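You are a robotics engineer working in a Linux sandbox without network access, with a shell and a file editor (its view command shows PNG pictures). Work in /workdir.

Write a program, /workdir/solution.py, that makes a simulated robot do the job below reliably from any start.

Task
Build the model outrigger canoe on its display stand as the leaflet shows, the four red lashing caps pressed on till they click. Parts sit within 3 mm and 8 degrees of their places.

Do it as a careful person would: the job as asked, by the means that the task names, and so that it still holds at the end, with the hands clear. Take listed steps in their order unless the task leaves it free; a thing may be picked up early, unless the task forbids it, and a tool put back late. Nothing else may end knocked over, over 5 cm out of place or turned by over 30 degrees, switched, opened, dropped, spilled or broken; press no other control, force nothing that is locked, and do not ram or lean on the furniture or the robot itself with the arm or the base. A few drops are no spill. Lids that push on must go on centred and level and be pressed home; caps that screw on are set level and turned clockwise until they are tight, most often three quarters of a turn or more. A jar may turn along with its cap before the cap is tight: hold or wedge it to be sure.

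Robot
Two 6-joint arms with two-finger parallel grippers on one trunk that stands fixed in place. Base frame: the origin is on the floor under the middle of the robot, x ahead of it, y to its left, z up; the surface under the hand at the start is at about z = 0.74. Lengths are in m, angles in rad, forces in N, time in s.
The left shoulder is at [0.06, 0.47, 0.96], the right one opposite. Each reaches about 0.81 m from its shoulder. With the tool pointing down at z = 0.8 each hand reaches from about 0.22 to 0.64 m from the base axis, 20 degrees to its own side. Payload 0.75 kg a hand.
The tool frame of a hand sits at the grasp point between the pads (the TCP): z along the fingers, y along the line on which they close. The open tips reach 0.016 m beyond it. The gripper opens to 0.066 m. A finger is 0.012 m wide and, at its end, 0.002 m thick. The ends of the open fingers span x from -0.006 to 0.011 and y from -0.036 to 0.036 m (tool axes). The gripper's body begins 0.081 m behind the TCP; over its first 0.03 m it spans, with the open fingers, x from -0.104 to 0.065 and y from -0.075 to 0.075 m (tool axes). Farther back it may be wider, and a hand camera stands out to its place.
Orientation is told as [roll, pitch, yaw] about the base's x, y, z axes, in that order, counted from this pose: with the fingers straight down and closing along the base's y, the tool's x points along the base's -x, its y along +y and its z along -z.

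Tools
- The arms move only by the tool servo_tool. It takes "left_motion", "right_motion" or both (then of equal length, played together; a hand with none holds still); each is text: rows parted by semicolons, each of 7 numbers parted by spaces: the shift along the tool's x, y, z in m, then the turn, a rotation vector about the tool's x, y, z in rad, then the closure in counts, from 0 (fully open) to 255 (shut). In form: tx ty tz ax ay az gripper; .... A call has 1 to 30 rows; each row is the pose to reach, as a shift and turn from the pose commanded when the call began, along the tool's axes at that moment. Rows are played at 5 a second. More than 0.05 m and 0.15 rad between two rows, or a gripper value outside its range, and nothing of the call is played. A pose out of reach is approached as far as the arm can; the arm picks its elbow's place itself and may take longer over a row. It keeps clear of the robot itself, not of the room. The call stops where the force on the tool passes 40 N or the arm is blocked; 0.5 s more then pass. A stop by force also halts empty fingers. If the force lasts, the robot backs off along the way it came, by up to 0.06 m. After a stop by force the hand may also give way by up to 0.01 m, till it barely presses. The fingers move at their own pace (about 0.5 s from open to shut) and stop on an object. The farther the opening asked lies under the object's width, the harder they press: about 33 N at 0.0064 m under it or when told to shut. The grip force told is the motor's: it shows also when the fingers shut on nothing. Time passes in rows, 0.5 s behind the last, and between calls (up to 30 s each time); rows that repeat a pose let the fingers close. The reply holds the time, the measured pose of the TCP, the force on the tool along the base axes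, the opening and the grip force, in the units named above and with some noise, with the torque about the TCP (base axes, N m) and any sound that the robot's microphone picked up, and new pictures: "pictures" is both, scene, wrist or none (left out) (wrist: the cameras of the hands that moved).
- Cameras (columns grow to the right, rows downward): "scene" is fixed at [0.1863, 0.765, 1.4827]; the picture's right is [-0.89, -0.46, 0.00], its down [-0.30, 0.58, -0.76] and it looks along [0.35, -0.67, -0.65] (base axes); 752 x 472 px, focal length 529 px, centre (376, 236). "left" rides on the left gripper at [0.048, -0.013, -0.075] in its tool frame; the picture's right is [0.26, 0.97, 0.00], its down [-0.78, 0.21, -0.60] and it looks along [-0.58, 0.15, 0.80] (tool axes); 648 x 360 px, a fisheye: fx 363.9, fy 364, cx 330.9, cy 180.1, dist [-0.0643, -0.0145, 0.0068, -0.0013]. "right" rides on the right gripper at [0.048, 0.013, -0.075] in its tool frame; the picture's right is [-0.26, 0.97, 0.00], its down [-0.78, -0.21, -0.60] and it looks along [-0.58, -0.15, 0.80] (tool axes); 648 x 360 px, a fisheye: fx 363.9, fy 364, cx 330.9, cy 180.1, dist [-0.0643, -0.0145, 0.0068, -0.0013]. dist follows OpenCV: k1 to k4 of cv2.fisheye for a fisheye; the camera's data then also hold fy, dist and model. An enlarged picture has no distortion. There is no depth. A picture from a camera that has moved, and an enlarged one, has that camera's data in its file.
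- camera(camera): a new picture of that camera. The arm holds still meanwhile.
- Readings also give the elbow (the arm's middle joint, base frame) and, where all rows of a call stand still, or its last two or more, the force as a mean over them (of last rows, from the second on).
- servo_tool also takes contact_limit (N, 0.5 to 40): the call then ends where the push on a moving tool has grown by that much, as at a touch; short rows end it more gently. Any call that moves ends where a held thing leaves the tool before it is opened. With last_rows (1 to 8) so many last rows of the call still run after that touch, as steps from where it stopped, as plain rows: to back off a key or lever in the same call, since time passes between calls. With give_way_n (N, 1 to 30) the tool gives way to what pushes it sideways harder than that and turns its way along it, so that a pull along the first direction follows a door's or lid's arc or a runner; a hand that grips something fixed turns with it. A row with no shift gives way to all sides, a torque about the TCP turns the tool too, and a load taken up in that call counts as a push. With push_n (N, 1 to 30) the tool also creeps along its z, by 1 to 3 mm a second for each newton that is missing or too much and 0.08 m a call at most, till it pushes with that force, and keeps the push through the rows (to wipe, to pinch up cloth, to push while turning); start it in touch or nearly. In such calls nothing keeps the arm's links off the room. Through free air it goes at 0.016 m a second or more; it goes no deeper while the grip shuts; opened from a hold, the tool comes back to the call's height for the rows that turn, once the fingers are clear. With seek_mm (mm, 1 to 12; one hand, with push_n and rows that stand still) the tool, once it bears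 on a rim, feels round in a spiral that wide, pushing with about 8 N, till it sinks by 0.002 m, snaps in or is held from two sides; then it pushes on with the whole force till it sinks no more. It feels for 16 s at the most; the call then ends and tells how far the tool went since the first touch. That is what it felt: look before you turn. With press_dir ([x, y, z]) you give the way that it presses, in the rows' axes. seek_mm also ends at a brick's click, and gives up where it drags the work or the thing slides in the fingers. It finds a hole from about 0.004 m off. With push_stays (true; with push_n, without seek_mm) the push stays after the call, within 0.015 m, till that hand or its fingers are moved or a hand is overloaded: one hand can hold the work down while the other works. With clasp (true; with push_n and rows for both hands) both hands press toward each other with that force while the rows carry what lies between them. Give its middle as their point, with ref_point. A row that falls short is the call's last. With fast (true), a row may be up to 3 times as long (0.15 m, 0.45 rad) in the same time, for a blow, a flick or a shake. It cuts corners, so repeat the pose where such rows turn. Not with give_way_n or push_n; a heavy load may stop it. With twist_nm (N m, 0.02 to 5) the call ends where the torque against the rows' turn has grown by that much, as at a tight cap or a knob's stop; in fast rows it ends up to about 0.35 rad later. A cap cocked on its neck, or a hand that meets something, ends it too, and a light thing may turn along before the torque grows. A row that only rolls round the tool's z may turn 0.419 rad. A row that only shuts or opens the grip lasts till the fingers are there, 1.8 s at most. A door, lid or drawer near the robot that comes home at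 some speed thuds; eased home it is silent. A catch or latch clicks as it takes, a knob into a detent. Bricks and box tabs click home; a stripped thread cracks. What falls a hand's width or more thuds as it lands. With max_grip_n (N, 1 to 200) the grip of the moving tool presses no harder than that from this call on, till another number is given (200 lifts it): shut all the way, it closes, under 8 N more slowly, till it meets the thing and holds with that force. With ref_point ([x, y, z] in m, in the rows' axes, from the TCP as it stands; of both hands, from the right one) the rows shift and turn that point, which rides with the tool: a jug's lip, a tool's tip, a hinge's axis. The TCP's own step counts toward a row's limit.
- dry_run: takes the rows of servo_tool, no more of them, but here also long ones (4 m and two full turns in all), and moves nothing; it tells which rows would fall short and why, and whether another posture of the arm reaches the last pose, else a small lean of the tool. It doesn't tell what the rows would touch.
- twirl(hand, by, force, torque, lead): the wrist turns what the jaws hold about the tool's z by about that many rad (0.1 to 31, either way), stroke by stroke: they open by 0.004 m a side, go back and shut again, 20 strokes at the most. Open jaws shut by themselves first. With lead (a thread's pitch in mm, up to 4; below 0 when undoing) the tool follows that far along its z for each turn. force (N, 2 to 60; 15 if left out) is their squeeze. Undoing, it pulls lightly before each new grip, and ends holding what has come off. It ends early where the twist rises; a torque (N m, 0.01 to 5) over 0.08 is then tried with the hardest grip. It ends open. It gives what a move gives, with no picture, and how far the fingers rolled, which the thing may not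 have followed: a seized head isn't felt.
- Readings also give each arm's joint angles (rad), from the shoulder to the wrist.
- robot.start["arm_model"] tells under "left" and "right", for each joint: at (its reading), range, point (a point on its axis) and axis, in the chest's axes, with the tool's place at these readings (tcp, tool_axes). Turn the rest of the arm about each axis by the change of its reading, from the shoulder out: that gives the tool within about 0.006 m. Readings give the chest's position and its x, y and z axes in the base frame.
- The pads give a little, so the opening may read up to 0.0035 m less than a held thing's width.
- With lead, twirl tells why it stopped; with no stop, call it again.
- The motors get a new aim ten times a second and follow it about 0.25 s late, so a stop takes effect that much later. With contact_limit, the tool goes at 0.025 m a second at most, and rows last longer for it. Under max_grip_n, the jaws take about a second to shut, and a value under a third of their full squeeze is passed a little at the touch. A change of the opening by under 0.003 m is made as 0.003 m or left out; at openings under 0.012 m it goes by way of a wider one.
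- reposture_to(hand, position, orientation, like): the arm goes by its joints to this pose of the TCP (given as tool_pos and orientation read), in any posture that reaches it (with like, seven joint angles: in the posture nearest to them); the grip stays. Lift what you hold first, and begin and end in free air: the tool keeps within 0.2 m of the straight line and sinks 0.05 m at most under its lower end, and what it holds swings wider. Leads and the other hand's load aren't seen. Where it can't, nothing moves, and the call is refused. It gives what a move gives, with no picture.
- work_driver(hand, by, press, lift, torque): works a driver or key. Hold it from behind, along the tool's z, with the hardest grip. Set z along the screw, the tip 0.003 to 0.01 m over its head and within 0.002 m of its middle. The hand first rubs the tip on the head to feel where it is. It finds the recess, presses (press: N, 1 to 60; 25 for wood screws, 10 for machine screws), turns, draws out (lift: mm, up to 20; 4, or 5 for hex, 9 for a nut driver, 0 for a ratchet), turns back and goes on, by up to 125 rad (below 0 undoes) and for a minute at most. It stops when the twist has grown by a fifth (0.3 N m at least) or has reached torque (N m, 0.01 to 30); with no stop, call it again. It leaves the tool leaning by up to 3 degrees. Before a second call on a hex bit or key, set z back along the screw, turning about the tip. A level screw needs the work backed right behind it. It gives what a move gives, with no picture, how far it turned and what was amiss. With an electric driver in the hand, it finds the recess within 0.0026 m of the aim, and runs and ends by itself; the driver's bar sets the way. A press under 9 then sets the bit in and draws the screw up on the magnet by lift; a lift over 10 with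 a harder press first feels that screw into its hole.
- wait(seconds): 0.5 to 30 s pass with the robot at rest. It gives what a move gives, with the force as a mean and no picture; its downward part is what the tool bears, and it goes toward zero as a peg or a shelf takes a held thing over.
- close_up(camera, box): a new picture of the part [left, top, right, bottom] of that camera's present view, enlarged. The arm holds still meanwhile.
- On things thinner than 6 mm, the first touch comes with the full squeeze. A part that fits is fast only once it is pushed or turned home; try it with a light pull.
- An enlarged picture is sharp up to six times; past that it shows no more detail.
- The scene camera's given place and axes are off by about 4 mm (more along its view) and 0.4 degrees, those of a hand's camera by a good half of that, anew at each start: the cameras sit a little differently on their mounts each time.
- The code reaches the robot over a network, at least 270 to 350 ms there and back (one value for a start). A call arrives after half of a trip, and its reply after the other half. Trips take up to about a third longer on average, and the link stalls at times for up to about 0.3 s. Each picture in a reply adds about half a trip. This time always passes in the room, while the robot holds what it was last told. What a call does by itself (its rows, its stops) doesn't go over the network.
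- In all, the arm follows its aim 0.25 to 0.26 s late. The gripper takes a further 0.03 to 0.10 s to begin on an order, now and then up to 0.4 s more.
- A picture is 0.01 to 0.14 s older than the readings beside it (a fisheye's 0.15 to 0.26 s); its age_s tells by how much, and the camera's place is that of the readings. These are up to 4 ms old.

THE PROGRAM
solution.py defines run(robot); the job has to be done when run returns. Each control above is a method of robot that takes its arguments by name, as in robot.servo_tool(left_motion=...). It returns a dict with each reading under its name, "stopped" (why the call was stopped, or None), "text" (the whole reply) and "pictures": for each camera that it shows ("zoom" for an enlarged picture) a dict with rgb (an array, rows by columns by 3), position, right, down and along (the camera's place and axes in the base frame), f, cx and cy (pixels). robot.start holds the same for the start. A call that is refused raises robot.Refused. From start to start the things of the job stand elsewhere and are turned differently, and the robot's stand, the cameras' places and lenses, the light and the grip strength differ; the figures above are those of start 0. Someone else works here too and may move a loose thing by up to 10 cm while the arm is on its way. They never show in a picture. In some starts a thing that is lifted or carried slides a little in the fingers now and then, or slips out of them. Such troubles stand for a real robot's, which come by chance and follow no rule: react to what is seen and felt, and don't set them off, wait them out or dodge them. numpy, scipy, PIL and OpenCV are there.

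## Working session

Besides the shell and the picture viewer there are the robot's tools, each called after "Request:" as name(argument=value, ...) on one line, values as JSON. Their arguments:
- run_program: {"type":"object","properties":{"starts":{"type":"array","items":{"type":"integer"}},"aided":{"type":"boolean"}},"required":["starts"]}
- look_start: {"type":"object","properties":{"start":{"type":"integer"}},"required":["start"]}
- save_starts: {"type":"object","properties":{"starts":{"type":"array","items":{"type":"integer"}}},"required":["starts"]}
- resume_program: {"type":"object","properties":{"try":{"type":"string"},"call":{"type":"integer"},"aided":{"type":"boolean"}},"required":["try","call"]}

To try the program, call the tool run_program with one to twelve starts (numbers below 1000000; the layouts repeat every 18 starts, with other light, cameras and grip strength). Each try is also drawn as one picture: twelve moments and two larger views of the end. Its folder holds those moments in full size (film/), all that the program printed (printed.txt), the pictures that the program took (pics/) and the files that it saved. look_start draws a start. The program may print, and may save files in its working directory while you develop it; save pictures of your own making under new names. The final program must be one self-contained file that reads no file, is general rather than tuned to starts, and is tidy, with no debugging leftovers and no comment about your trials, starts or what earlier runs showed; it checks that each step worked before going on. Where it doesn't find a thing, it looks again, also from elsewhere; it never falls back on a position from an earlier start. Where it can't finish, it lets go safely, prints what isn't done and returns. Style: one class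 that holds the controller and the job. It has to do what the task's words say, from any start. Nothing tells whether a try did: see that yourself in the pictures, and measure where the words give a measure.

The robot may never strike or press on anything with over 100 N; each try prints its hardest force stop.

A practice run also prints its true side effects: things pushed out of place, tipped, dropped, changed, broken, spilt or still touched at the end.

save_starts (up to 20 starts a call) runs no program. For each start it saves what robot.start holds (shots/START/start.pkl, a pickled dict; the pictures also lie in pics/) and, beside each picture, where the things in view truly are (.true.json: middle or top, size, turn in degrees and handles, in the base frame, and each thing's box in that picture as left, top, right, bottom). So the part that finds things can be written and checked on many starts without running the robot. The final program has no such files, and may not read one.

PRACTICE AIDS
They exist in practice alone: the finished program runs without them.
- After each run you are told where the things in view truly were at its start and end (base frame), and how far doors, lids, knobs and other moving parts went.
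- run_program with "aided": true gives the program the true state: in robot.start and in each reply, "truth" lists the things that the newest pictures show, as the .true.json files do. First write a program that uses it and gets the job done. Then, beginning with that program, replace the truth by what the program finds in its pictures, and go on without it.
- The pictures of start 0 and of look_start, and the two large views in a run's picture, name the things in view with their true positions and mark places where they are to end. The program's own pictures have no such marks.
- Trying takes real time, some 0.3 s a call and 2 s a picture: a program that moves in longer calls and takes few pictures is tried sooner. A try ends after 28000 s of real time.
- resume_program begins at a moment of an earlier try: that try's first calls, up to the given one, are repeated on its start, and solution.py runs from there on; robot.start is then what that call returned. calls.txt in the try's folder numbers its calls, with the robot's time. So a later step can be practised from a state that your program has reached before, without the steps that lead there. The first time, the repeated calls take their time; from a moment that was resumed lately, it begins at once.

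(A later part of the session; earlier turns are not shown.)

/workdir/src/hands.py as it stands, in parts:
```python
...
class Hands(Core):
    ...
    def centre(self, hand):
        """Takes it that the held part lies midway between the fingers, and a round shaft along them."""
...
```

```bash
cd /workdir; cut -c1-150 runs/056_start74/log.txt | head -40
```

```text
[289 530s] ----- 5 seat
[289 530s] rake seat right 0.105 0.02642029714946887
[289 530s] plan 4.87 left [ 0.  0. 50.] [-0.672  0.672 -0.309] handover
[291 547s]   sighted paddle [0.661]
[293 550s]   sighted paddle [0.674 0.851 0.774]
[296 554s] grip paddle left 5.7 6.4
[301 574s]   REGAIN paddle [0.73 0.69] [0.73 0.68] [ -0.7  -0.1   0.   -2.   -7.3 -13.7]
[303 582s]   sighted paddle [0.622]
[305 585s]   sighted paddle [0.717 0.72  0.803]
[307 588s] grip paddle right 3.5 4.2
[311 597s] plan 0.00 right [ 0.  0. 88.] [ 0.  0. -1.] None
[313 604s]   sighted seat [0.703]
[316 613s] park paddle
[316 613s] plan 2.19 right [ 0.  0. 88.] [ 0.  0. -1.] handover
[320 634s]   REGAIN paddle [0.72 0.76] [0.72 0.75] [  -0.2   -0.7   -0.3   -1.7 -149.7   -9.3]
[322 638s]   sighted paddle [0.689 0.769 0.741]
[324 642s] grip paddle left 5.7 6.4
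[329 657s] plan 0.02 left [ 0.  0. 50.] [ 0.     0.995 -0.105] None
[332 666s]   sighted paddle [0.666]
[337 674s]   sighted paddle [0.719]
[337 674s] SETBACK Setback('the seat has been drawn nearer')
[337 674s] examine [ 673. -147.  748.] ['seat']
[338 674s]   try seat [0.819 0.688 1.   ]
[339 674s] confirm scene seat [np.float64(0.77), np.float64(0.75)] [ 666. -166.  747.]
[343 690s] recheck seat True True
[343 690s] plan 6.55 right [ 0.   0.  16.5] [-0.743  0.    -0.669] relay
[345 708s]   sighted seat [0.734]
[347 711s]   sighted seat [0.704 0.756 0.803]
[350 717s] grip seat right 51.0 51.8
[353 724s]   sighted seat [0.645]
[358 731s]   sighted seat [0.639]
[358 731s] plan 1.81 right [ 0.   0.  16.5] [ 0.743  0.    -0.669] None
[360 738s]   sighted seat [0.646]
[362 740s]   sighted seat [0.751 0.781 0.816]
[364 744s] grip seat right 51.0 51.8
[369 757s]   insp [0.63 0.8 ] [0.64 0.79] rel [ 2.4  0.  29.2  0.2  0.7 -0.1] [14.3  0.1 24.1]
[373 761s]   insp [0.6  0.77] [0.67 0.77] rel [-1.1  1.1 18.   0.2  0.  -0.2] [14.2  0.1 24.1]
[375 766s]   trimmed 2 [ 0.7  0.4  0.   0.4 -0.   0. ] 3.2
[376 767s]   down 9.7 [ 1.  -0.9  9.6 -0.1 -0.5  0.2] 9.6
[377 768s]   down 5.7 [ 0.8 -0.8  5.2 -0.2 -0.2 -0. ] 5.2
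```

Request:
run_program(starts=[76,82,79,84,86,88,90,95])

```text
start 76: the program ran to its end; ended at 1940 s after 1125 calls; force stops 0; side effects: none; picture: runs/057_start76/film.png
truly, at the start (base frame, m): canoe display stand middle [0.518, 0.05, 0.758], turned -90.0 degrees; canoe hull middle [0.317, 0.033, 0.769], turned -87.0 degrees; outrigger float middle [0.383, 0.076, 0.769], turned -91.0 degrees; outrigger boom middle [0.344, -0.452, 0.749], turned 105.0 degrees; outrigger boom middle [0.593, -0.148, 0.749], turned 71.0 degrees; canoe seat middle [0.425, -0.268, 0.751], turned -16.0 degrees; canoe seat middle [0.319, -0.254, 0.751], turned 146.0 degrees; canoe seat middle [0.404, -0.341, 0.751], turned -107.0 degrees; bamboo platform middle [0.531, -0.435, 0.753], turned -66.0 degrees; tiki figure middle [0.43, 0.246, 0.764], turned -78.0 degrees; little drum middle [0.305, 0.273, 0.755], turned 162.0 degrees; carved prow middle [0.515, 0.229, 0.746], turned 158.0 degrees; tall stern post middle [0.46, 0.462, 0.791], turned -90.0 degrees; paddle middle [0.385, 0.45, 0.799], turned -90.0 degrees; paddle middle [0.385, 0.37, 0.799], turned -90.0 degrees; large beige sail middle [0.56, 0.443, 0.873], turned -90.0 degrees
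truly, at the end (base frame, m): canoe display stand middle [0.387, 0.006, 0.758], turned -87.0 degrees; canoe hull middle [0.442, 0.009, 0.791], turned -87.0 degrees; outrigger float middle [0.326, 0.003, 0.791], turned -87.0 degrees; outrigger boom middle [0.389, -0.08, 0.811], turned 93.0 degrees; outrigger boom middle [0.38, 0.09, 0.811], turned -87.0 degrees; canoe seat middle [0.442, 0.009, 0.799], turned -87.0 degrees; canoe seat middle [0.44, 0.055, 0.799], turned 93.0 degrees; canoe seat middle [0.444, -0.037, 0.799], turned -87.0 degrees; bamboo platform middle [0.385, 0.005, 0.821], turned 93.0 degrees; tiki figure middle [0.383, 0.041, 0.845], turned -87.0 degrees; little drum middle [0.387, -0.031, 0.836], turned -57.0 degrees; carved prow middle [0.432, 0.214, 0.809], turned -87.0 degrees; tall stern post middle [0.452, -0.183, 0.833], turned -87.0 degrees; paddle middle [0.387, -0.12, 0.809], turned -87.0 degrees; paddle middle [0.375, 0.134, 0.809], turned -87.0 degrees; large beige sail middle [0.438, 0.089, 0.915], turned -87.0 degrees
The canoe is built.
not done [] cpu 249 real 2564 ['391312']

start 82: the program ran to its end; ended at 1792 s after 1016 calls; force stops 0; side effects: none; picture: runs/057_start82/film.png
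truly, at the start (base frame, m): canoe display stand middle [0.52, 0.043, 0.758], turned -85.0 degrees; canoe hull middle [0.301, 0.129, 0.769], turned -92.0 degrees; outrigger float middle [0.375, 0.009, 0.769], turned -97.0 degrees; outrigger boom middle [0.497, -0.233, 0.749], turned 91.0 degrees; outrigger boom middle [0.565, -0.168, 0.749], turned 93.0 degrees; canoe seat middle [0.459, -0.304, 0.751], turned 18.0 degrees; canoe seat middle [0.539, -0.49, 0.751], turned 73.0 degrees; canoe seat middle [0.321, -0.391, 0.751], turned -52.0 degrees; bamboo platform middle [0.468, -0.375, 0.756], turned 180.0 degrees; tiki figure middle [0.497, 0.27, 0.764], turned -27.0 degrees; little drum middle [0.361, 0.508, 0.755], turned 70.0 degrees; carved prow middle [0.287, 0.521, 0.746], turned 170.0 degrees; tall stern post middle [0.46, 0.462, 0.791], turned -90.0 degrees; paddle middle [0.385, 0.45, 0.799], turned -90.0 degrees; paddle middle [0.385, 0.37, 0.799], turned -90.0 degrees; large beige sail middle [0.56, 0.443, 0.873], turned -90.0 degrees
truly, at the end (base frame, m): canoe display stand middle [0.382, 0.021, 0.758], turned -92.0 degrees; canoe hull middle [0.436, 0.02, 0.791], turned 87.0 degrees; outrigger float middle [0.321, 0.024, 0.791], turned -92.0 degrees; outrigger boom middle [0.374, -0.063, 0.811], turned -92.0 degrees; outrigger boom middle [0.381, 0.106, 0.811], turned -92.0 degrees; canoe seat middle [0.437, 0.065, 0.799], turned -93.0 degrees; canoe seat middle [0.436, 0.02, 0.799], turned 87.0 degrees; canoe seat middle [0.433, -0.026, 0.799], turned -93.0 degrees; bamboo platform middle [0.378, 0.021, 0.821], turned 88.0 degrees; tiki figure middle [0.38, 0.056, 0.845], turned -91.0 degrees; little drum middle [0.376, -0.015, 0.836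], turned 130.0 degrees; carved prow middle [0.445, 0.225, 0.809], turned -93.0 degrees; tall stern post middle [0.427, -0.173, 0.833], turned -93.0 degrees; paddle middle [0.372, -0.107, 0.809], turned -92.0 degrees; paddle middle [0.382, 0.146, 0.809], turned -92.0 degrees; large beige sail middle [0.439, 0.1, 0.915], turned -93.0 degrees
The canoe is built.
not done [] cpu 233 real 2382 ['373192']

start 79: the program ran to its end; ended at 2374 s after 1281 calls; force stops 0; side effects: none; picture: runs/057_start79/film.png
truly, at the start (base frame, m): canoe display stand middle [0.536, 0.016, 0.758], turned -94.0 degrees; canoe hull middle [0.318, 0.0, 0.769], turned -90.0 degrees; outrigger float middle [0.384, 0.029, 0.769], turned -89.0 degrees; outrigger boom middle [0.597, -0.255, 0.749], turned -70.0 degrees; outrigger boom middle [0.593, -0.348, 0.749], turned 112.0 degrees; canoe seat middle [0.372, -0.286, 0.751], turned -140.0 degrees; canoe seat middle [0.399, -0.192, 0.751], turned 139.0 degrees; canoe seat middle [0.363, -0.363, 0.751], turned -172.0 degrees; bamboo platform middle [0.492, -0.456, 0.749], turned -175.0 degrees; tiki figure middle [0.504, 0.455, 0.764], turned -160.0 degrees; little drum middle [0.322, 0.366, 0.755], turned -172.0 degrees; carved prow middle [0.259, 0.121, 0.746], turned 95.0 degrees; tall stern post middle [0.46, 0.412, 0.791], turned -90.0 degrees; paddle middle [0.385, 0.4, 0.799], turned -90.0 degrees; paddle middle [0.385, 0.32, 0.799], turned -90.0 degrees; large beige sail middle [0.56, 0.393, 0.873], turned -90.0 degrees
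truly, at the end (base frame, m): canoe display stand middle [0.38, 0.012, 0.758], turned -90.0 degrees; canoe hull middle [0.434, 0.012, 0.791], turned -91.0 degrees; outrigger float middle [0.318, 0.012, 0.791], turned -90.0 degrees; outrigger boom middle [0.377, 0.097, 0.811], turned 90.0 degrees; outrigger boom middle [0.376, -0.073, 0.811], turned 90.0 degrees; canoe seat middle [0.434, 0.012, 0.799], turned 89.0 degrees; canoe seat middle [0.434, -0.034, 0.799], turned 89.0 degrees; canoe seat middle [0.435, 0.058, 0.799], turned 89.0 degrees; bamboo platform middle [0.376, 0.012, 0.821], turned 89.0 degrees; tiki figure middle [0.376, 0.047, 0.845], turned -88.0 degrees; little drum middle [0.376, -0.025, 0.836], turned 147.0 degrees; carved prow middle [0.437, 0.218, 0.809], turned -91.0 degrees; tall stern post middle [0.432, -0.18, 0.833], turned -91.0 degrees; paddle middle [0.374, 0.14, 0.809], turned -89.0 degrees; paddle middle [0.375, -0.117, 0.809], turned -90.0 degrees; large beige sail middle [0.435, 0.092, 0.915], turned -91.0 degrees
At 698 s: the seat is not where it was
At 2089 s: the large_sail does not sit right
The canoe is built.
not done [] cpu 348 real 2943 ['374220']

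start 84: the program ran to its end; ended at 2254 s after 1226 calls; force stops 0; side effects: none; picture: runs/057_start84/film.png
truly, at the start (base frame, m): canoe display stand middle [0.535, -0.03, 0.758], turned -102.0 degrees; canoe hull middle [0.32, -0.044, 0.769], turned -90.0 degrees; outrigger float middle [0.388, -0.036, 0.769], turned -89.0 degrees; outrigger boom middle [0.527, -0.302, 0.749], turned 89.0 degrees; outrigger boom middle [0.573, -0.34, 0.749], turned -89.0 degrees; canoe seat middle [0.51, -0.219, 0.751], turned -86.0 degrees; canoe seat middle [0.292, -0.31, 0.751], turned -20.0 degrees; canoe seat middle [0.426, -0.239, 0.751], turned -114.0 degrees; bamboo platform middle [0.512, -0.439, 0.756], turned -9.0 degrees; tiki figure middle [0.268, 0.018, 0.764], turned 5.0 degrees; little drum middle [0.37, 0.198, 0.755], turned -98.0 degrees; carved prow middle [0.295, 0.324, 0.746], turned -134.0 degrees; paddle middle [0.385, 0.35, 0.799], turned -90.0 degrees; paddle middle [0.385, 0.27, 0.799], turned -90.0 degrees; large beige sail middle [0.56, 0.343, 0.873], turned -90.0 degrees; small red sail middle [0.56, 0.226, 0.844], turned -90.0 degrees
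truly, at the end (base frame, m): canoe display stand middle [0.392, -0.02, 0.758], turned -92.0 degrees; canoe hull middle [0.446, -0.021, 0.791], turned -91.0 degrees; outrigger float middle [0.33, -0.018, 0.791], turned -92.0 degrees; outrigger boom middle [0.386, -0.104, 0.811], turned 88.0 degrees; outrigger boom middle [0.39, 0.066, 0.811], turned 88.0 degrees; canoe seat middle [0.445, -0.067, 0.799], turned -91.0 degrees; canoe seat middle [0.447, 0.025, 0.799], turned -91.0 degrees; canoe seat middle [0.446, -0.021, 0.799], turned 89.0 degrees; bamboo platform middle [0.388, -0.019, 0.821], turned -91.0 degrees; tiki figure middle [0.389, 0.017, 0.845], turned -89.0 degrees; little drum middle [0.387, -0.054, 0.836], turned 122.0 degrees; carved prow middle [0.45, 0.185, 0.809], turned -91.0 degrees; tall stern post middle [0.441, -0.213, 0.833], turned -91.0 degrees; paddle middle [0.39, 0.108, 0.809], turned -91.0 degrees; paddle middle [0.382, -0.147, 0.809], turned -92.0 degrees; large beige sail middle [0.448, 0.059, 0.915], turned -91.0 degrees
The canoe is built.
not done [] cpu 321 real 2800 ['397192']

start 86: the program ran to its end; ended at 1961 s after 1095 calls; force stops 0; side effects: none; picture: runs/057_start86/film.png
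truly, at the start (base frame, m): canoe display stand middle [0.532, 0.07, 0.758], turned -88.0 degrees; canoe hull middle [0.322, 0.091, 0.769], turned -88.0 degrees; outrigger float middle [0.4, 0.071, 0.769], turned -92.0 degrees; outrigger boom middle [0.602, -0.209, 0.749], turned 73.0 degrees; outrigger boom middle [0.377, -0.219, 0.749], turned -143.0 degrees; canoe seat middle [0.353, -0.438, 0.751], turned 21.0 degrees; canoe seat middle [0.379, -0.329, 0.751], turned -1.0 degrees; canoe seat middle [0.605, -0.462, 0.751], turned -143.0 degrees; bamboo platform middle [0.557, -0.34, 0.756], turned 13.0 degrees; tiki figure middle [0.674, 0.333, 0.764], turned -99.0 degrees; little drum middle [0.41, 0.261, 0.755], turned -27.0 degrees; carved prow middle [0.532, 0.574, 0.746], turned -29.0 degrees; tall stern post middle [0.46, 0.462, 0.791], turned -90.0 degrees; paddle middle [0.385, 0.45, 0.799], turned -90.0 degrees; paddle middle [0.385, 0.37, 0.799], turned -90.0 degrees; large beige sail middle [0.56, 0.443, 0.873], turned -90.0 degrees
truly, at the end (base frame, m): canoe display stand middle [0.387, 0.032, 0.758], turned -88.0 degrees; canoe hull middle [0.442, 0.034, 0.791], turned -88.0 degrees; outrigger float middle [0.326, 0.03, 0.791], turned -88.0 degrees; outrigger boom middle [0.38, 0.118, 0.811], turned -88.0 degrees; outrigger boom middle [0.387, -0.052, 0.811], turned -88.0 degrees; canoe seat middle [0.439, 0.08, 0.799], turned -88.0 degrees; canoe seat middle [0.443, -0.012, 0.799], turned -88.0 degrees; canoe seat middle [0.442, 0.035, 0.799], turned -88.0 degrees; bamboo platform middle [0.384, 0.033, 0.821], turned 93.0 degrees; tiki figure middle [0.382, 0.069, 0.845], turned -87.0 degrees; little drum middle [0.385, -0.002, 0.836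], turned 35.0 degrees; carved prow middle [0.433, 0.24, 0.809], turned -88.0 degrees; tall stern post middle [0.45, -0.158, 0.833], turned -88.0 degrees; paddle middle [0.386, -0.096, 0.809], turned -88.0 degrees; paddle middle [0.377, 0.16, 0.809], turned -88.0 degrees; large beige sail middle [0.438, 0.114, 0.915], turned -88.0 degrees
The canoe is built.
not done [] cpu 256 real 2582 ['374336']

start 88: the program ran to its end; ended at 1751 s after 1004 calls; force stops 0; side effects: none; picture: runs/057_start88/film.png
truly, at the start (base frame, m): canoe display stand middle [0.514, -0.078, 0.758], turned -92.0 degrees; canoe hull middle [0.294, -0.11, 0.769], turned -91.0 degrees; outrigger float middle [0.36, -0.031, 0.769], turned -88.0 degrees; outrigger boom middle [0.427, -0.369, 0.749], turned 90.0 degrees; outrigger boom middle [0.523, -0.596, 0.749], turned 102.0 degrees; canoe seat middle [0.35, -0.469, 0.751], turned -93.0 degrees; canoe seat middle [0.361, -0.26, 0.751], turned -18.0 degrees; bamboo platform middle [0.562, -0.502, 0.756], turned 1.0 degrees; tiki figure middle [0.302, 0.176, 0.764], turned 142.0 degrees; little drum middle [0.498, 0.346, 0.755], turned 58.0 degrees; carved prow middle [0.671, -0.157, 0.746], turned 87.0 degrees; tall stern post middle [0.46, 0.312, 0.791], turned -90.0 degrees; paddle middle [0.385, 0.3, 0.799], turned -90.0 degrees; paddle middle [0.385, 0.22, 0.799], turned -90.0 degrees; large beige sail middle [0.56, 0.293, 0.873], turned -90.0 degrees; small red sail middle [0.56, 0.176, 0.844], turned -90.0 degrees
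truly, at the end (base frame, m): canoe display stand middle [0.392, -0.026, 0.758], turned -88.0 degrees; canoe hull middle [0.446, -0.024, 0.791], turned 92.0 degrees; outrigger float middle [0.331, -0.028, 0.791], turned -88.0 degrees; outrigger boom middle [0.385, 0.058, 0.811], turned -88.0 degrees; outrigger boom middle [0.392, -0.111, 0.811], turned 92.0 degrees; canoe seat middle [0.445, 0.023, 0.799], turned -88.0 degrees; canoe seat middle [0.446, -0.023, 0.799], turned -88.0 degrees; canoe seat middle [0.448, -0.07, 0.799], turned 93.0 degrees; bamboo platform middle [0.389, -0.027, 0.821], turned -88.0 degrees; tiki figure middle [0.388, 0.009, 0.845], turned -87.0 degrees; little drum middle [0.391, -0.063, 0.836], turned 164.0 degrees; carved prow middle [0.437, 0.182, 0.809], turned -88.0 degrees; tall stern post middle [0.455, -0.216, 0.833], turned -88.0 degrees; paddle middle [0.39, -0.154, 0.809], turned -89.0 degrees; paddle middle [0.385, 0.099, 0.809], turned 93.0 degrees; large beige sail middle [0.443, 0.056, 0.915], turned -88.0 degrees
The canoe is built.
not done [] cpu 219 real 2199 ['379736']

start 90: the program ran to its end; ended at 1909 s after 1062 calls; force stops 0; side effects: none; picture: runs/057_start90/film.png
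truly, at the start (base frame, m): canoe display stand middle [0.597, 0.037, 0.758], turned -78.0 degrees; canoe hull middle [0.36, -0.023, 0.769], turned -95.0 degrees; outrigger float middle [0.438, 0.028, 0.769], turned -91.0 degrees; outrigger boom middle [0.458, -0.419, 0.749], turned 173.0 degrees; outrigger boom middle [0.627, -0.251, 0.749], turned -101.0 degrees; canoe seat middle [0.63, -0.196, 0.751], turned 64.0 degrees; canoe seat middle [0.368, -0.351, 0.751], turned 56.0 degrees; canoe seat middle [0.672, -0.402, 0.751], turned -95.0 degrees; bamboo platform middle [0.652, -0.534, 0.749], turned -31.0 degrees; tiki figure middle [0.46, 0.272, 0.764], turned -43.0 degrees; little drum middle [0.367, 0.38, 0.755], turned 145.0 degrees; carved prow middle [0.384, 0.266, 0.746], turned 66.0 degrees; tall stern post middle [0.51, 0.412, 0.791], turned -90.0 degrees; paddle middle [0.435, 0.4, 0.799], turned -90.0 degrees; paddle middle [0.435, 0.32, 0.799], turned -90.0 degrees; large beige sail middle [0.61, 0.393, 0.873], turned -90.0 degrees
truly, at the end (base frame, m): canoe display stand middle [0.393, 0.028, 0.758], turned -88.0 degrees; canoe hull middle [0.446, 0.03, 0.791], turned -89.0 degrees; outrigger float middle [0.331, 0.026, 0.792], turned -88.0 degrees; outrigger boom middle [0.391, -0.056, 0.812], turned -88.0 degrees; outrigger boom middle [0.387, 0.113, 0.812], turned 92.0 degrees; canoe seat middle [0.445, 0.076, 0.799], turned 91.0 degrees; canoe seat middle [0.447, -0.016, 0.799], turned -89.0 degrees; canoe seat middle [0.446, 0.03, 0.799], turned -89.0 degrees; bamboo platform middle [0.388, 0.029, 0.822], turned 92.0 degrees; tiki figure middle [0.387, 0.064, 0.845], turned -89.0 degrees; little drum middle [0.39, -0.007, 0.836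], turned 87.0 degrees; carved prow middle [0.442, 0.236, 0.809], turned -89.0 degrees; tall stern post middle [0.451, -0.162, 0.833], turned -89.0 degrees; paddle middle [0.393, -0.1, 0.809], turned -87.0 degrees; paddle middle [0.381, 0.156, 0.809], turned -88.0 degrees; large beige sail middle [0.444, 0.11, 0.915], turned -89.0 degrees
The canoe is built.
not done [] cpu 247 real 2547 ['423832']

start 95: the program ran to its end; ended at 2657 s after 1441 calls; force stops 0; side effects: none; picture: runs/057_start95/film.png
truly, at the start (base frame, m): canoe display stand middle [0.665, 0.178, 0.758], turned -5.0 degrees; canoe hull middle [0.369, 0.139, 0.769], turned -93.0 degrees; outrigger float middle [0.446, 0.17, 0.769], turned -92.0 degrees; outrigger boom middle [0.66, -0.055, 0.749], turned 72.0 degrees; outrigger boom middle [0.606, -0.234, 0.749], turned -99.0 degrees; canoe seat middle [0.558, -0.147, 0.751], turned 113.0 degrees; canoe seat middle [0.401, -0.169, 0.751], turned 63.0 degrees; canoe seat middle [0.517, -0.368, 0.751], turned -121.0 degrees; bamboo platform middle [0.598, -0.302, 0.756], turned 1.0 degrees; tiki figure middle [0.479, 0.386, 0.764], turned -34.0 degrees; little drum middle [0.346, 0.466, 0.755], turned 163.0 degrees; carved prow middle [0.671, 0.48, 0.746], turned -141.0 degrees; tall stern post middle [0.51, 0.512, 0.791], turned -90.0 degrees; paddle middle [0.435, 0.5, 0.799], turned -90.0 degrees; paddle middle [0.435, 0.42, 0.799], turned -90.0 degrees; large beige sail middle [0.61, 0.493, 0.873], turned -90.0 degrees
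truly, at the end (base frame, m): canoe display stand middle [0.39, 0.002, 0.758], turned 88.0 degrees; canoe hull middle [0.334, 0.004, 0.791], turned -92.0 degrees; outrigger float middle [0.451, -0.001, 0.791], turned 88.0 degrees; outrigger boom middle [0.396, 0.086, 0.811], turned -92.0 degrees; outrigger boom middle [0.389, -0.084, 0.811], turned -92.0 degrees; canoe seat middle [0.333, -0.042, 0.799], turned 88.0 degrees; canoe seat middle [0.336, 0.049, 0.799], turned 88.0 degrees; canoe seat middle [0.334, 0.004, 0.799], turned 88.0 degrees; bamboo platform middle [0.392, 0.001, 0.821], turned 88.0 degrees; tiki figure middle [0.391, -0.035, 0.845], turned 86.0 degrees; little drum middle [0.394, 0.037, 0.836], turned -94.0 degrees; carved prow middle [0.327, -0.202, 0.809], turned 88.0 degrees; tall stern post middle [0.341, 0.196, 0.833], turned 88.0 degrees; paddle middle [0.4, 0.13, 0.809], turned -93.0 degrees; paddle middle [0.39, -0.123, 0.809], turned 87.0 degrees; large beige sail middle [0.33, -0.076, 0.915], turned 88.0 degrees
At 455 s: the left hand was stopped: stopped in row 11 (left hand): the held thing left the tool; the commanded pose is now the measured one
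At 486 s: the left hand was stopped: stopped in row 15 (left hand): the held thing left the tool; the commanded pose is now the measured one
At 520 s: the left hand was stopped: stopped in row 18 (left hand): the held thing left the tool; the commanded pose is now the measured one
At 550 s: the left hand was stopped: stopped in row 18 (left hand): the held thing left the tool; the commanded pose is now the measured one
At 584 s: the left hand was stopped: stopped in row 19 (left hand): the held thing left the tool; the commanded pose is now the measured one
At 615 s: the left hand was stopped: stopped in row 22 (left hand): the held thing left the tool; the commanded pose is now the measured one
At 645 s: the left hand was stopped: stopped in row 25 (left hand): the held thing left the tool; the commanded pose is now the measured one
At 649 s: the left hand was stopped: stopped in row 4 (left hand): the held thing left the tool; the commanded pose is now the measured one
At 680 s: the left hand was stopped: stopped in row 23 (left hand): the held thing left the tool; the commanded pose is now the measured one
At 683 s: the left hand was stopped: stopped in row 4 (left hand): the held thing left the tool; the commanded pose is now the measured one
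The canoe is built.
not done [] cpu 317 real 3471 ['395444']
```

```bash
cd /workdir
awk '{t=$2+0} t>380 && t<800' runs/057_start95/log.txt | grep -v "examine\|  try \|confirm\|insp" | cut -c1-190 | head -120
```

```text
[181 390s]   sighted seat [0.775]
[183 392s]   sighted seat [0.747 0.767 0.845]
[185 396s] grip seat right 13.0 14.0
[188 402s]   sighted seat [0.718]
[193 409s]   sighted seat [0.801]
[193 409s] plan 2.48 right [23.  0. 25.] [-0.588  0.    -0.809] None
[195 422s]   sighted hull [0.749]
[197 424s]   sighted hull [0.761 0.771 0.821]
[200 429s] grip hull right 46.1 45.5
[202 438s] drag 12.09 -> 0.00 at 0.94
[204 443s]   sighted stand [0.702]
[206 446s]   sighted stand [0.666 0.794 0.77 ]
[210 452s] grip stand left 56.9 56.4
[211 455s] SETBACK Setback('the left hand was stopped: stopped in row 11 (left hand): the held thing left the tool; the commanded pose is now the measured one')
[217 464s] recheck stand True True
[217 464s] recheck float
[220 468s] drag 10.27 -> 0.00 at 0.94
[222 475s]   sighted stand [0.696]
[224 478s]   sighted stand [0.7   0.794 0.769]
[226 482s] grip stand left 56.9 56.4
[227 486s] SETBACK Setback('the left hand was stopped: stopped in row 15 (left hand): the held thing left the tool; the commanded pose is now the measured one')
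[233 494s] recheck stand True True
[233 494s] recheck float
[236 498s] drag 8.63 -> 0.06 at 0.94
[238 505s]   sighted stand [0.692]
[240 508s]   sighted stand [0.696 0.799 0.773]
[245 514s] grip stand left 56.9 56.4
[246 520s] SETBACK Setback('the left hand was stopped: stopped in row 18 (left hand): the held thing left the tool; the commanded pose is now the measured one')
[252 528s] recheck stand True True
[252 528s] recheck float
[255 531s] drag 8.26 -> 0.28 at 0.94
[257 538s]   sighted stand [0.716]
[259 541s]   sighted stand [0.686 0.804 0.771]
[261 545s] grip stand left 56.9 56.4
[262 550s] SETBACK Setback('the left hand was stopped: stopped in row 18 (left hand): the held thing left the tool; the commanded pose is now the measured one')
[268 558s] recheck stand True True
[268 558s] recheck float
[271 563s] drag 7.19 -> 0.49 at 0.94
[273 569s]   sighted stand [0.7]
[275 572s]   sighted stand [0.707 0.796 0.768]
[280 578s] grip stand left 56.9 56.4
[281 584s] SETBACK Setback('the left hand was stopped: stopped in row 19 (left hand): the held thing left the tool; the commanded pose is now the measured one')
[287 592s] recheck stand True True
[287 592s] recheck float
[290 595s] drag 6.26 -> 0.19 at 0.94
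[292 604s]   sighted stand [0.735]
[294 606s]   sighted stand [0.732 0.794 0.777]
[296 610s] grip stand left 56.9 56.4
[297 615s] SETBACK Setback('the left hand was stopped: stopped in row 22 (left hand): the held thing left the tool; the commanded pose is now the measured one')
[303 623s] recheck stand True True
[303 623s] recheck float
[306 626s] drag 6.16 -> 0.01 at 0.94
[308 633s]   sighted stand [0.716]
[310 636s]   sighted stand [0.737 0.792 0.774]
[312 639s] grip stand left 56.9 56.4
[313 645s] SETBACK Setback('the left hand was stopped: stopped in row 25 (left hand): the held thing left the tool; the commanded pose is now the measured one')
[315 649s] SETBACK Setback('the left hand was stopped: stopped in row 4 (left hand): the held thing left the tool; the commanded pose is now the measured one')
[320 653s] recheck float
[323 659s] drag 3.98 -> 0.01 at 0.94
[325 666s]   sighted stand [0.718]
[327 669s]   sighted stand [0.753 0.792 0.767]
[330 674s] grip stand left 56.9 56.4
[331 680s] SETBACK Setback('the left hand was stopped: stopped in row 23 (left hand): the held thing left the tool; the commanded pose is now the measured one')
[333 683s] SETBACK Setback('the left hand was stopped: stopped in row 4 (left hand): the held thing left the tool; the commanded pose is now the measured one')
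[338 688s] recheck float
[342 700s] drag 3.77 -> 0.01 at 0.94
[345 711s]   sighted stand [0.734]
[347 714s]   sighted stand [0.775 0.815 0.771]
[350 718s] grip stand left 56.9 56.4
[355 728s] recheck float
[358 733s] drag 1.97 -> 0.00 at 0.94
[360 738s]   sighted stand [0.75]
[362 741s]   sighted stand [0.773 0.79  0.756]
[367 747s] grip stand left 56.9 56.4
[372 756s] recheck float
[375 761s] drag 1.16 -> 0.01 at 0.94
[377 766s]   sighted stand [0.733]
[379 769s]   sighted stand [0.776 0.791 0.766]
[383 775s] grip stand left 56.9 56.4
[388 783s] recheck float
[391 786s] drag 0.32 -> 0.01 at 0.94
[393 791s]   sighted stand [0.734]
[395 793s]   sighted stand [0.784 0.799 0.759]
[399 799s] grip stand left 56.9 56.4
   !! 689 servo_tool {'heard': 'snap'}
   !! 694 servo_tool {'heard': 'snap'}
   !! 797 servo_tool {'heard': 'snap'}
```

```bash
cd /workdir; for k in 76 82 79 84 86 88 90 95; do echo "== $k"; awk '/-----/{k=$4" "$5} /trimmed/{n[k]++} /  hop/{h[k]++} END{for(k in n) if(n[k]>1 || h[k]) printf "%s:%d/%d  ", k,n[k],h[k]; print ""}' runs/057_start$k/log.txt; grep -c "handover" runs/057_start$k/log.txt; grep "!!" runs/057_start$k/log.txt | grep -v snap | cut -c1-120 | head -3; done
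```

```text
== 76
20 small_sail:2/0  11 cap:3/0  17 paddle:3/0  9 cap:3/0  
5
== 82
11 cap:3/0  7 boom:2/0  9 cap:3/0  
5
== 79
20 small_sail:2/0  11 cap:3/0  17 paddle:2/0  9 cap:3/0  
5
== 84
13 tiki:2/0  20 small_sail:3/0  11 cap:3/0  9 cap:3/0  
6
== 86
19 large_sail:3/0  11 cap:3/0  16 stern:2/0  9 cap:3/0  
5
== 88
11 cap:3/0  9 cap:3/0  
4
== 90
11 cap:3/0  6 boom:2/0  17 paddle:3/1  9 cap:3/0  
5
== 95
20 small_sail:2/0  11 cap:3/0  15 prow:3/0  9 cap:3/0  
6
   !! 211 servo_tool {'stopped in row 11 (left hand)': 'the held thing left the tool; the commanded pose is now the meas
   !! 227 servo_tool {'stopped in row 15 (left hand)': 'the held thing left the tool; the commanded pose is now the meas
   !! 246 servo_tool {'stopped in row 18 (left hand)': 'the held thing left the tool; the commanded pose is now the meas
```

```bash
cd /workdir && ls src dev | head -100 && wc -l src/*
```

```text
dev:
__pycache__
aid.py
b.pkl
bench.pkl
bench.py
bench2.py
bench3.py
bench4.py
build.py
devkit.py
draw.py
ed.py
exp1.py
exp2.py
exp3.py
exp4.py
exp5.py
exp6.py
exp7.py
f1.py
feet.pkl
ins.py
mock.py
mv.py
o
old
param.py
peek.py
pic.py
pics.py
pl.sh
plot.py
refit.py
resume.txt
shapes0.py
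shapes1.py
shapes2.py
sheet.py
solution_049.py
survey.py
t1.py
t10.py
t11.py
t12.py
t13.py
t2.py
t20.py
t21.py
t22.py
t23.py
t24.py
t25.py
t26.py
t27.py
t3.py
t31.py
t32.py
t33.py
t4.py
t5.py
t6.py
t7.py
t8.py
t9.py
tools.py
top.py
u1.py
u10.py
u11.py
u12.py
u13.py
u14.py
u15.py
u2.py
u3.py
u4.py
u5.py
u6.py
u7.py
u8.py
u9.py

src:
__pycache__
body.py
core.py
fit.py
forms.py
geo.py
hands.py
head.txt
job.py
kit.py
seek.py
shapes.py
sight.py
      0 src/__pycache__
     73 src/body.py
    488 src/core.py
    462 src/fit.py
    127 src/forms.py
    158 src/geo.py
    650 src/hands.py
      7 src/head.txt
    331 src/job.py
    118 src/kit.py
    246 src/seek.py
    141 src/shapes.py
    292 src/sight.py
   3093 totalwc: src/__pycache__: Is a directory
```

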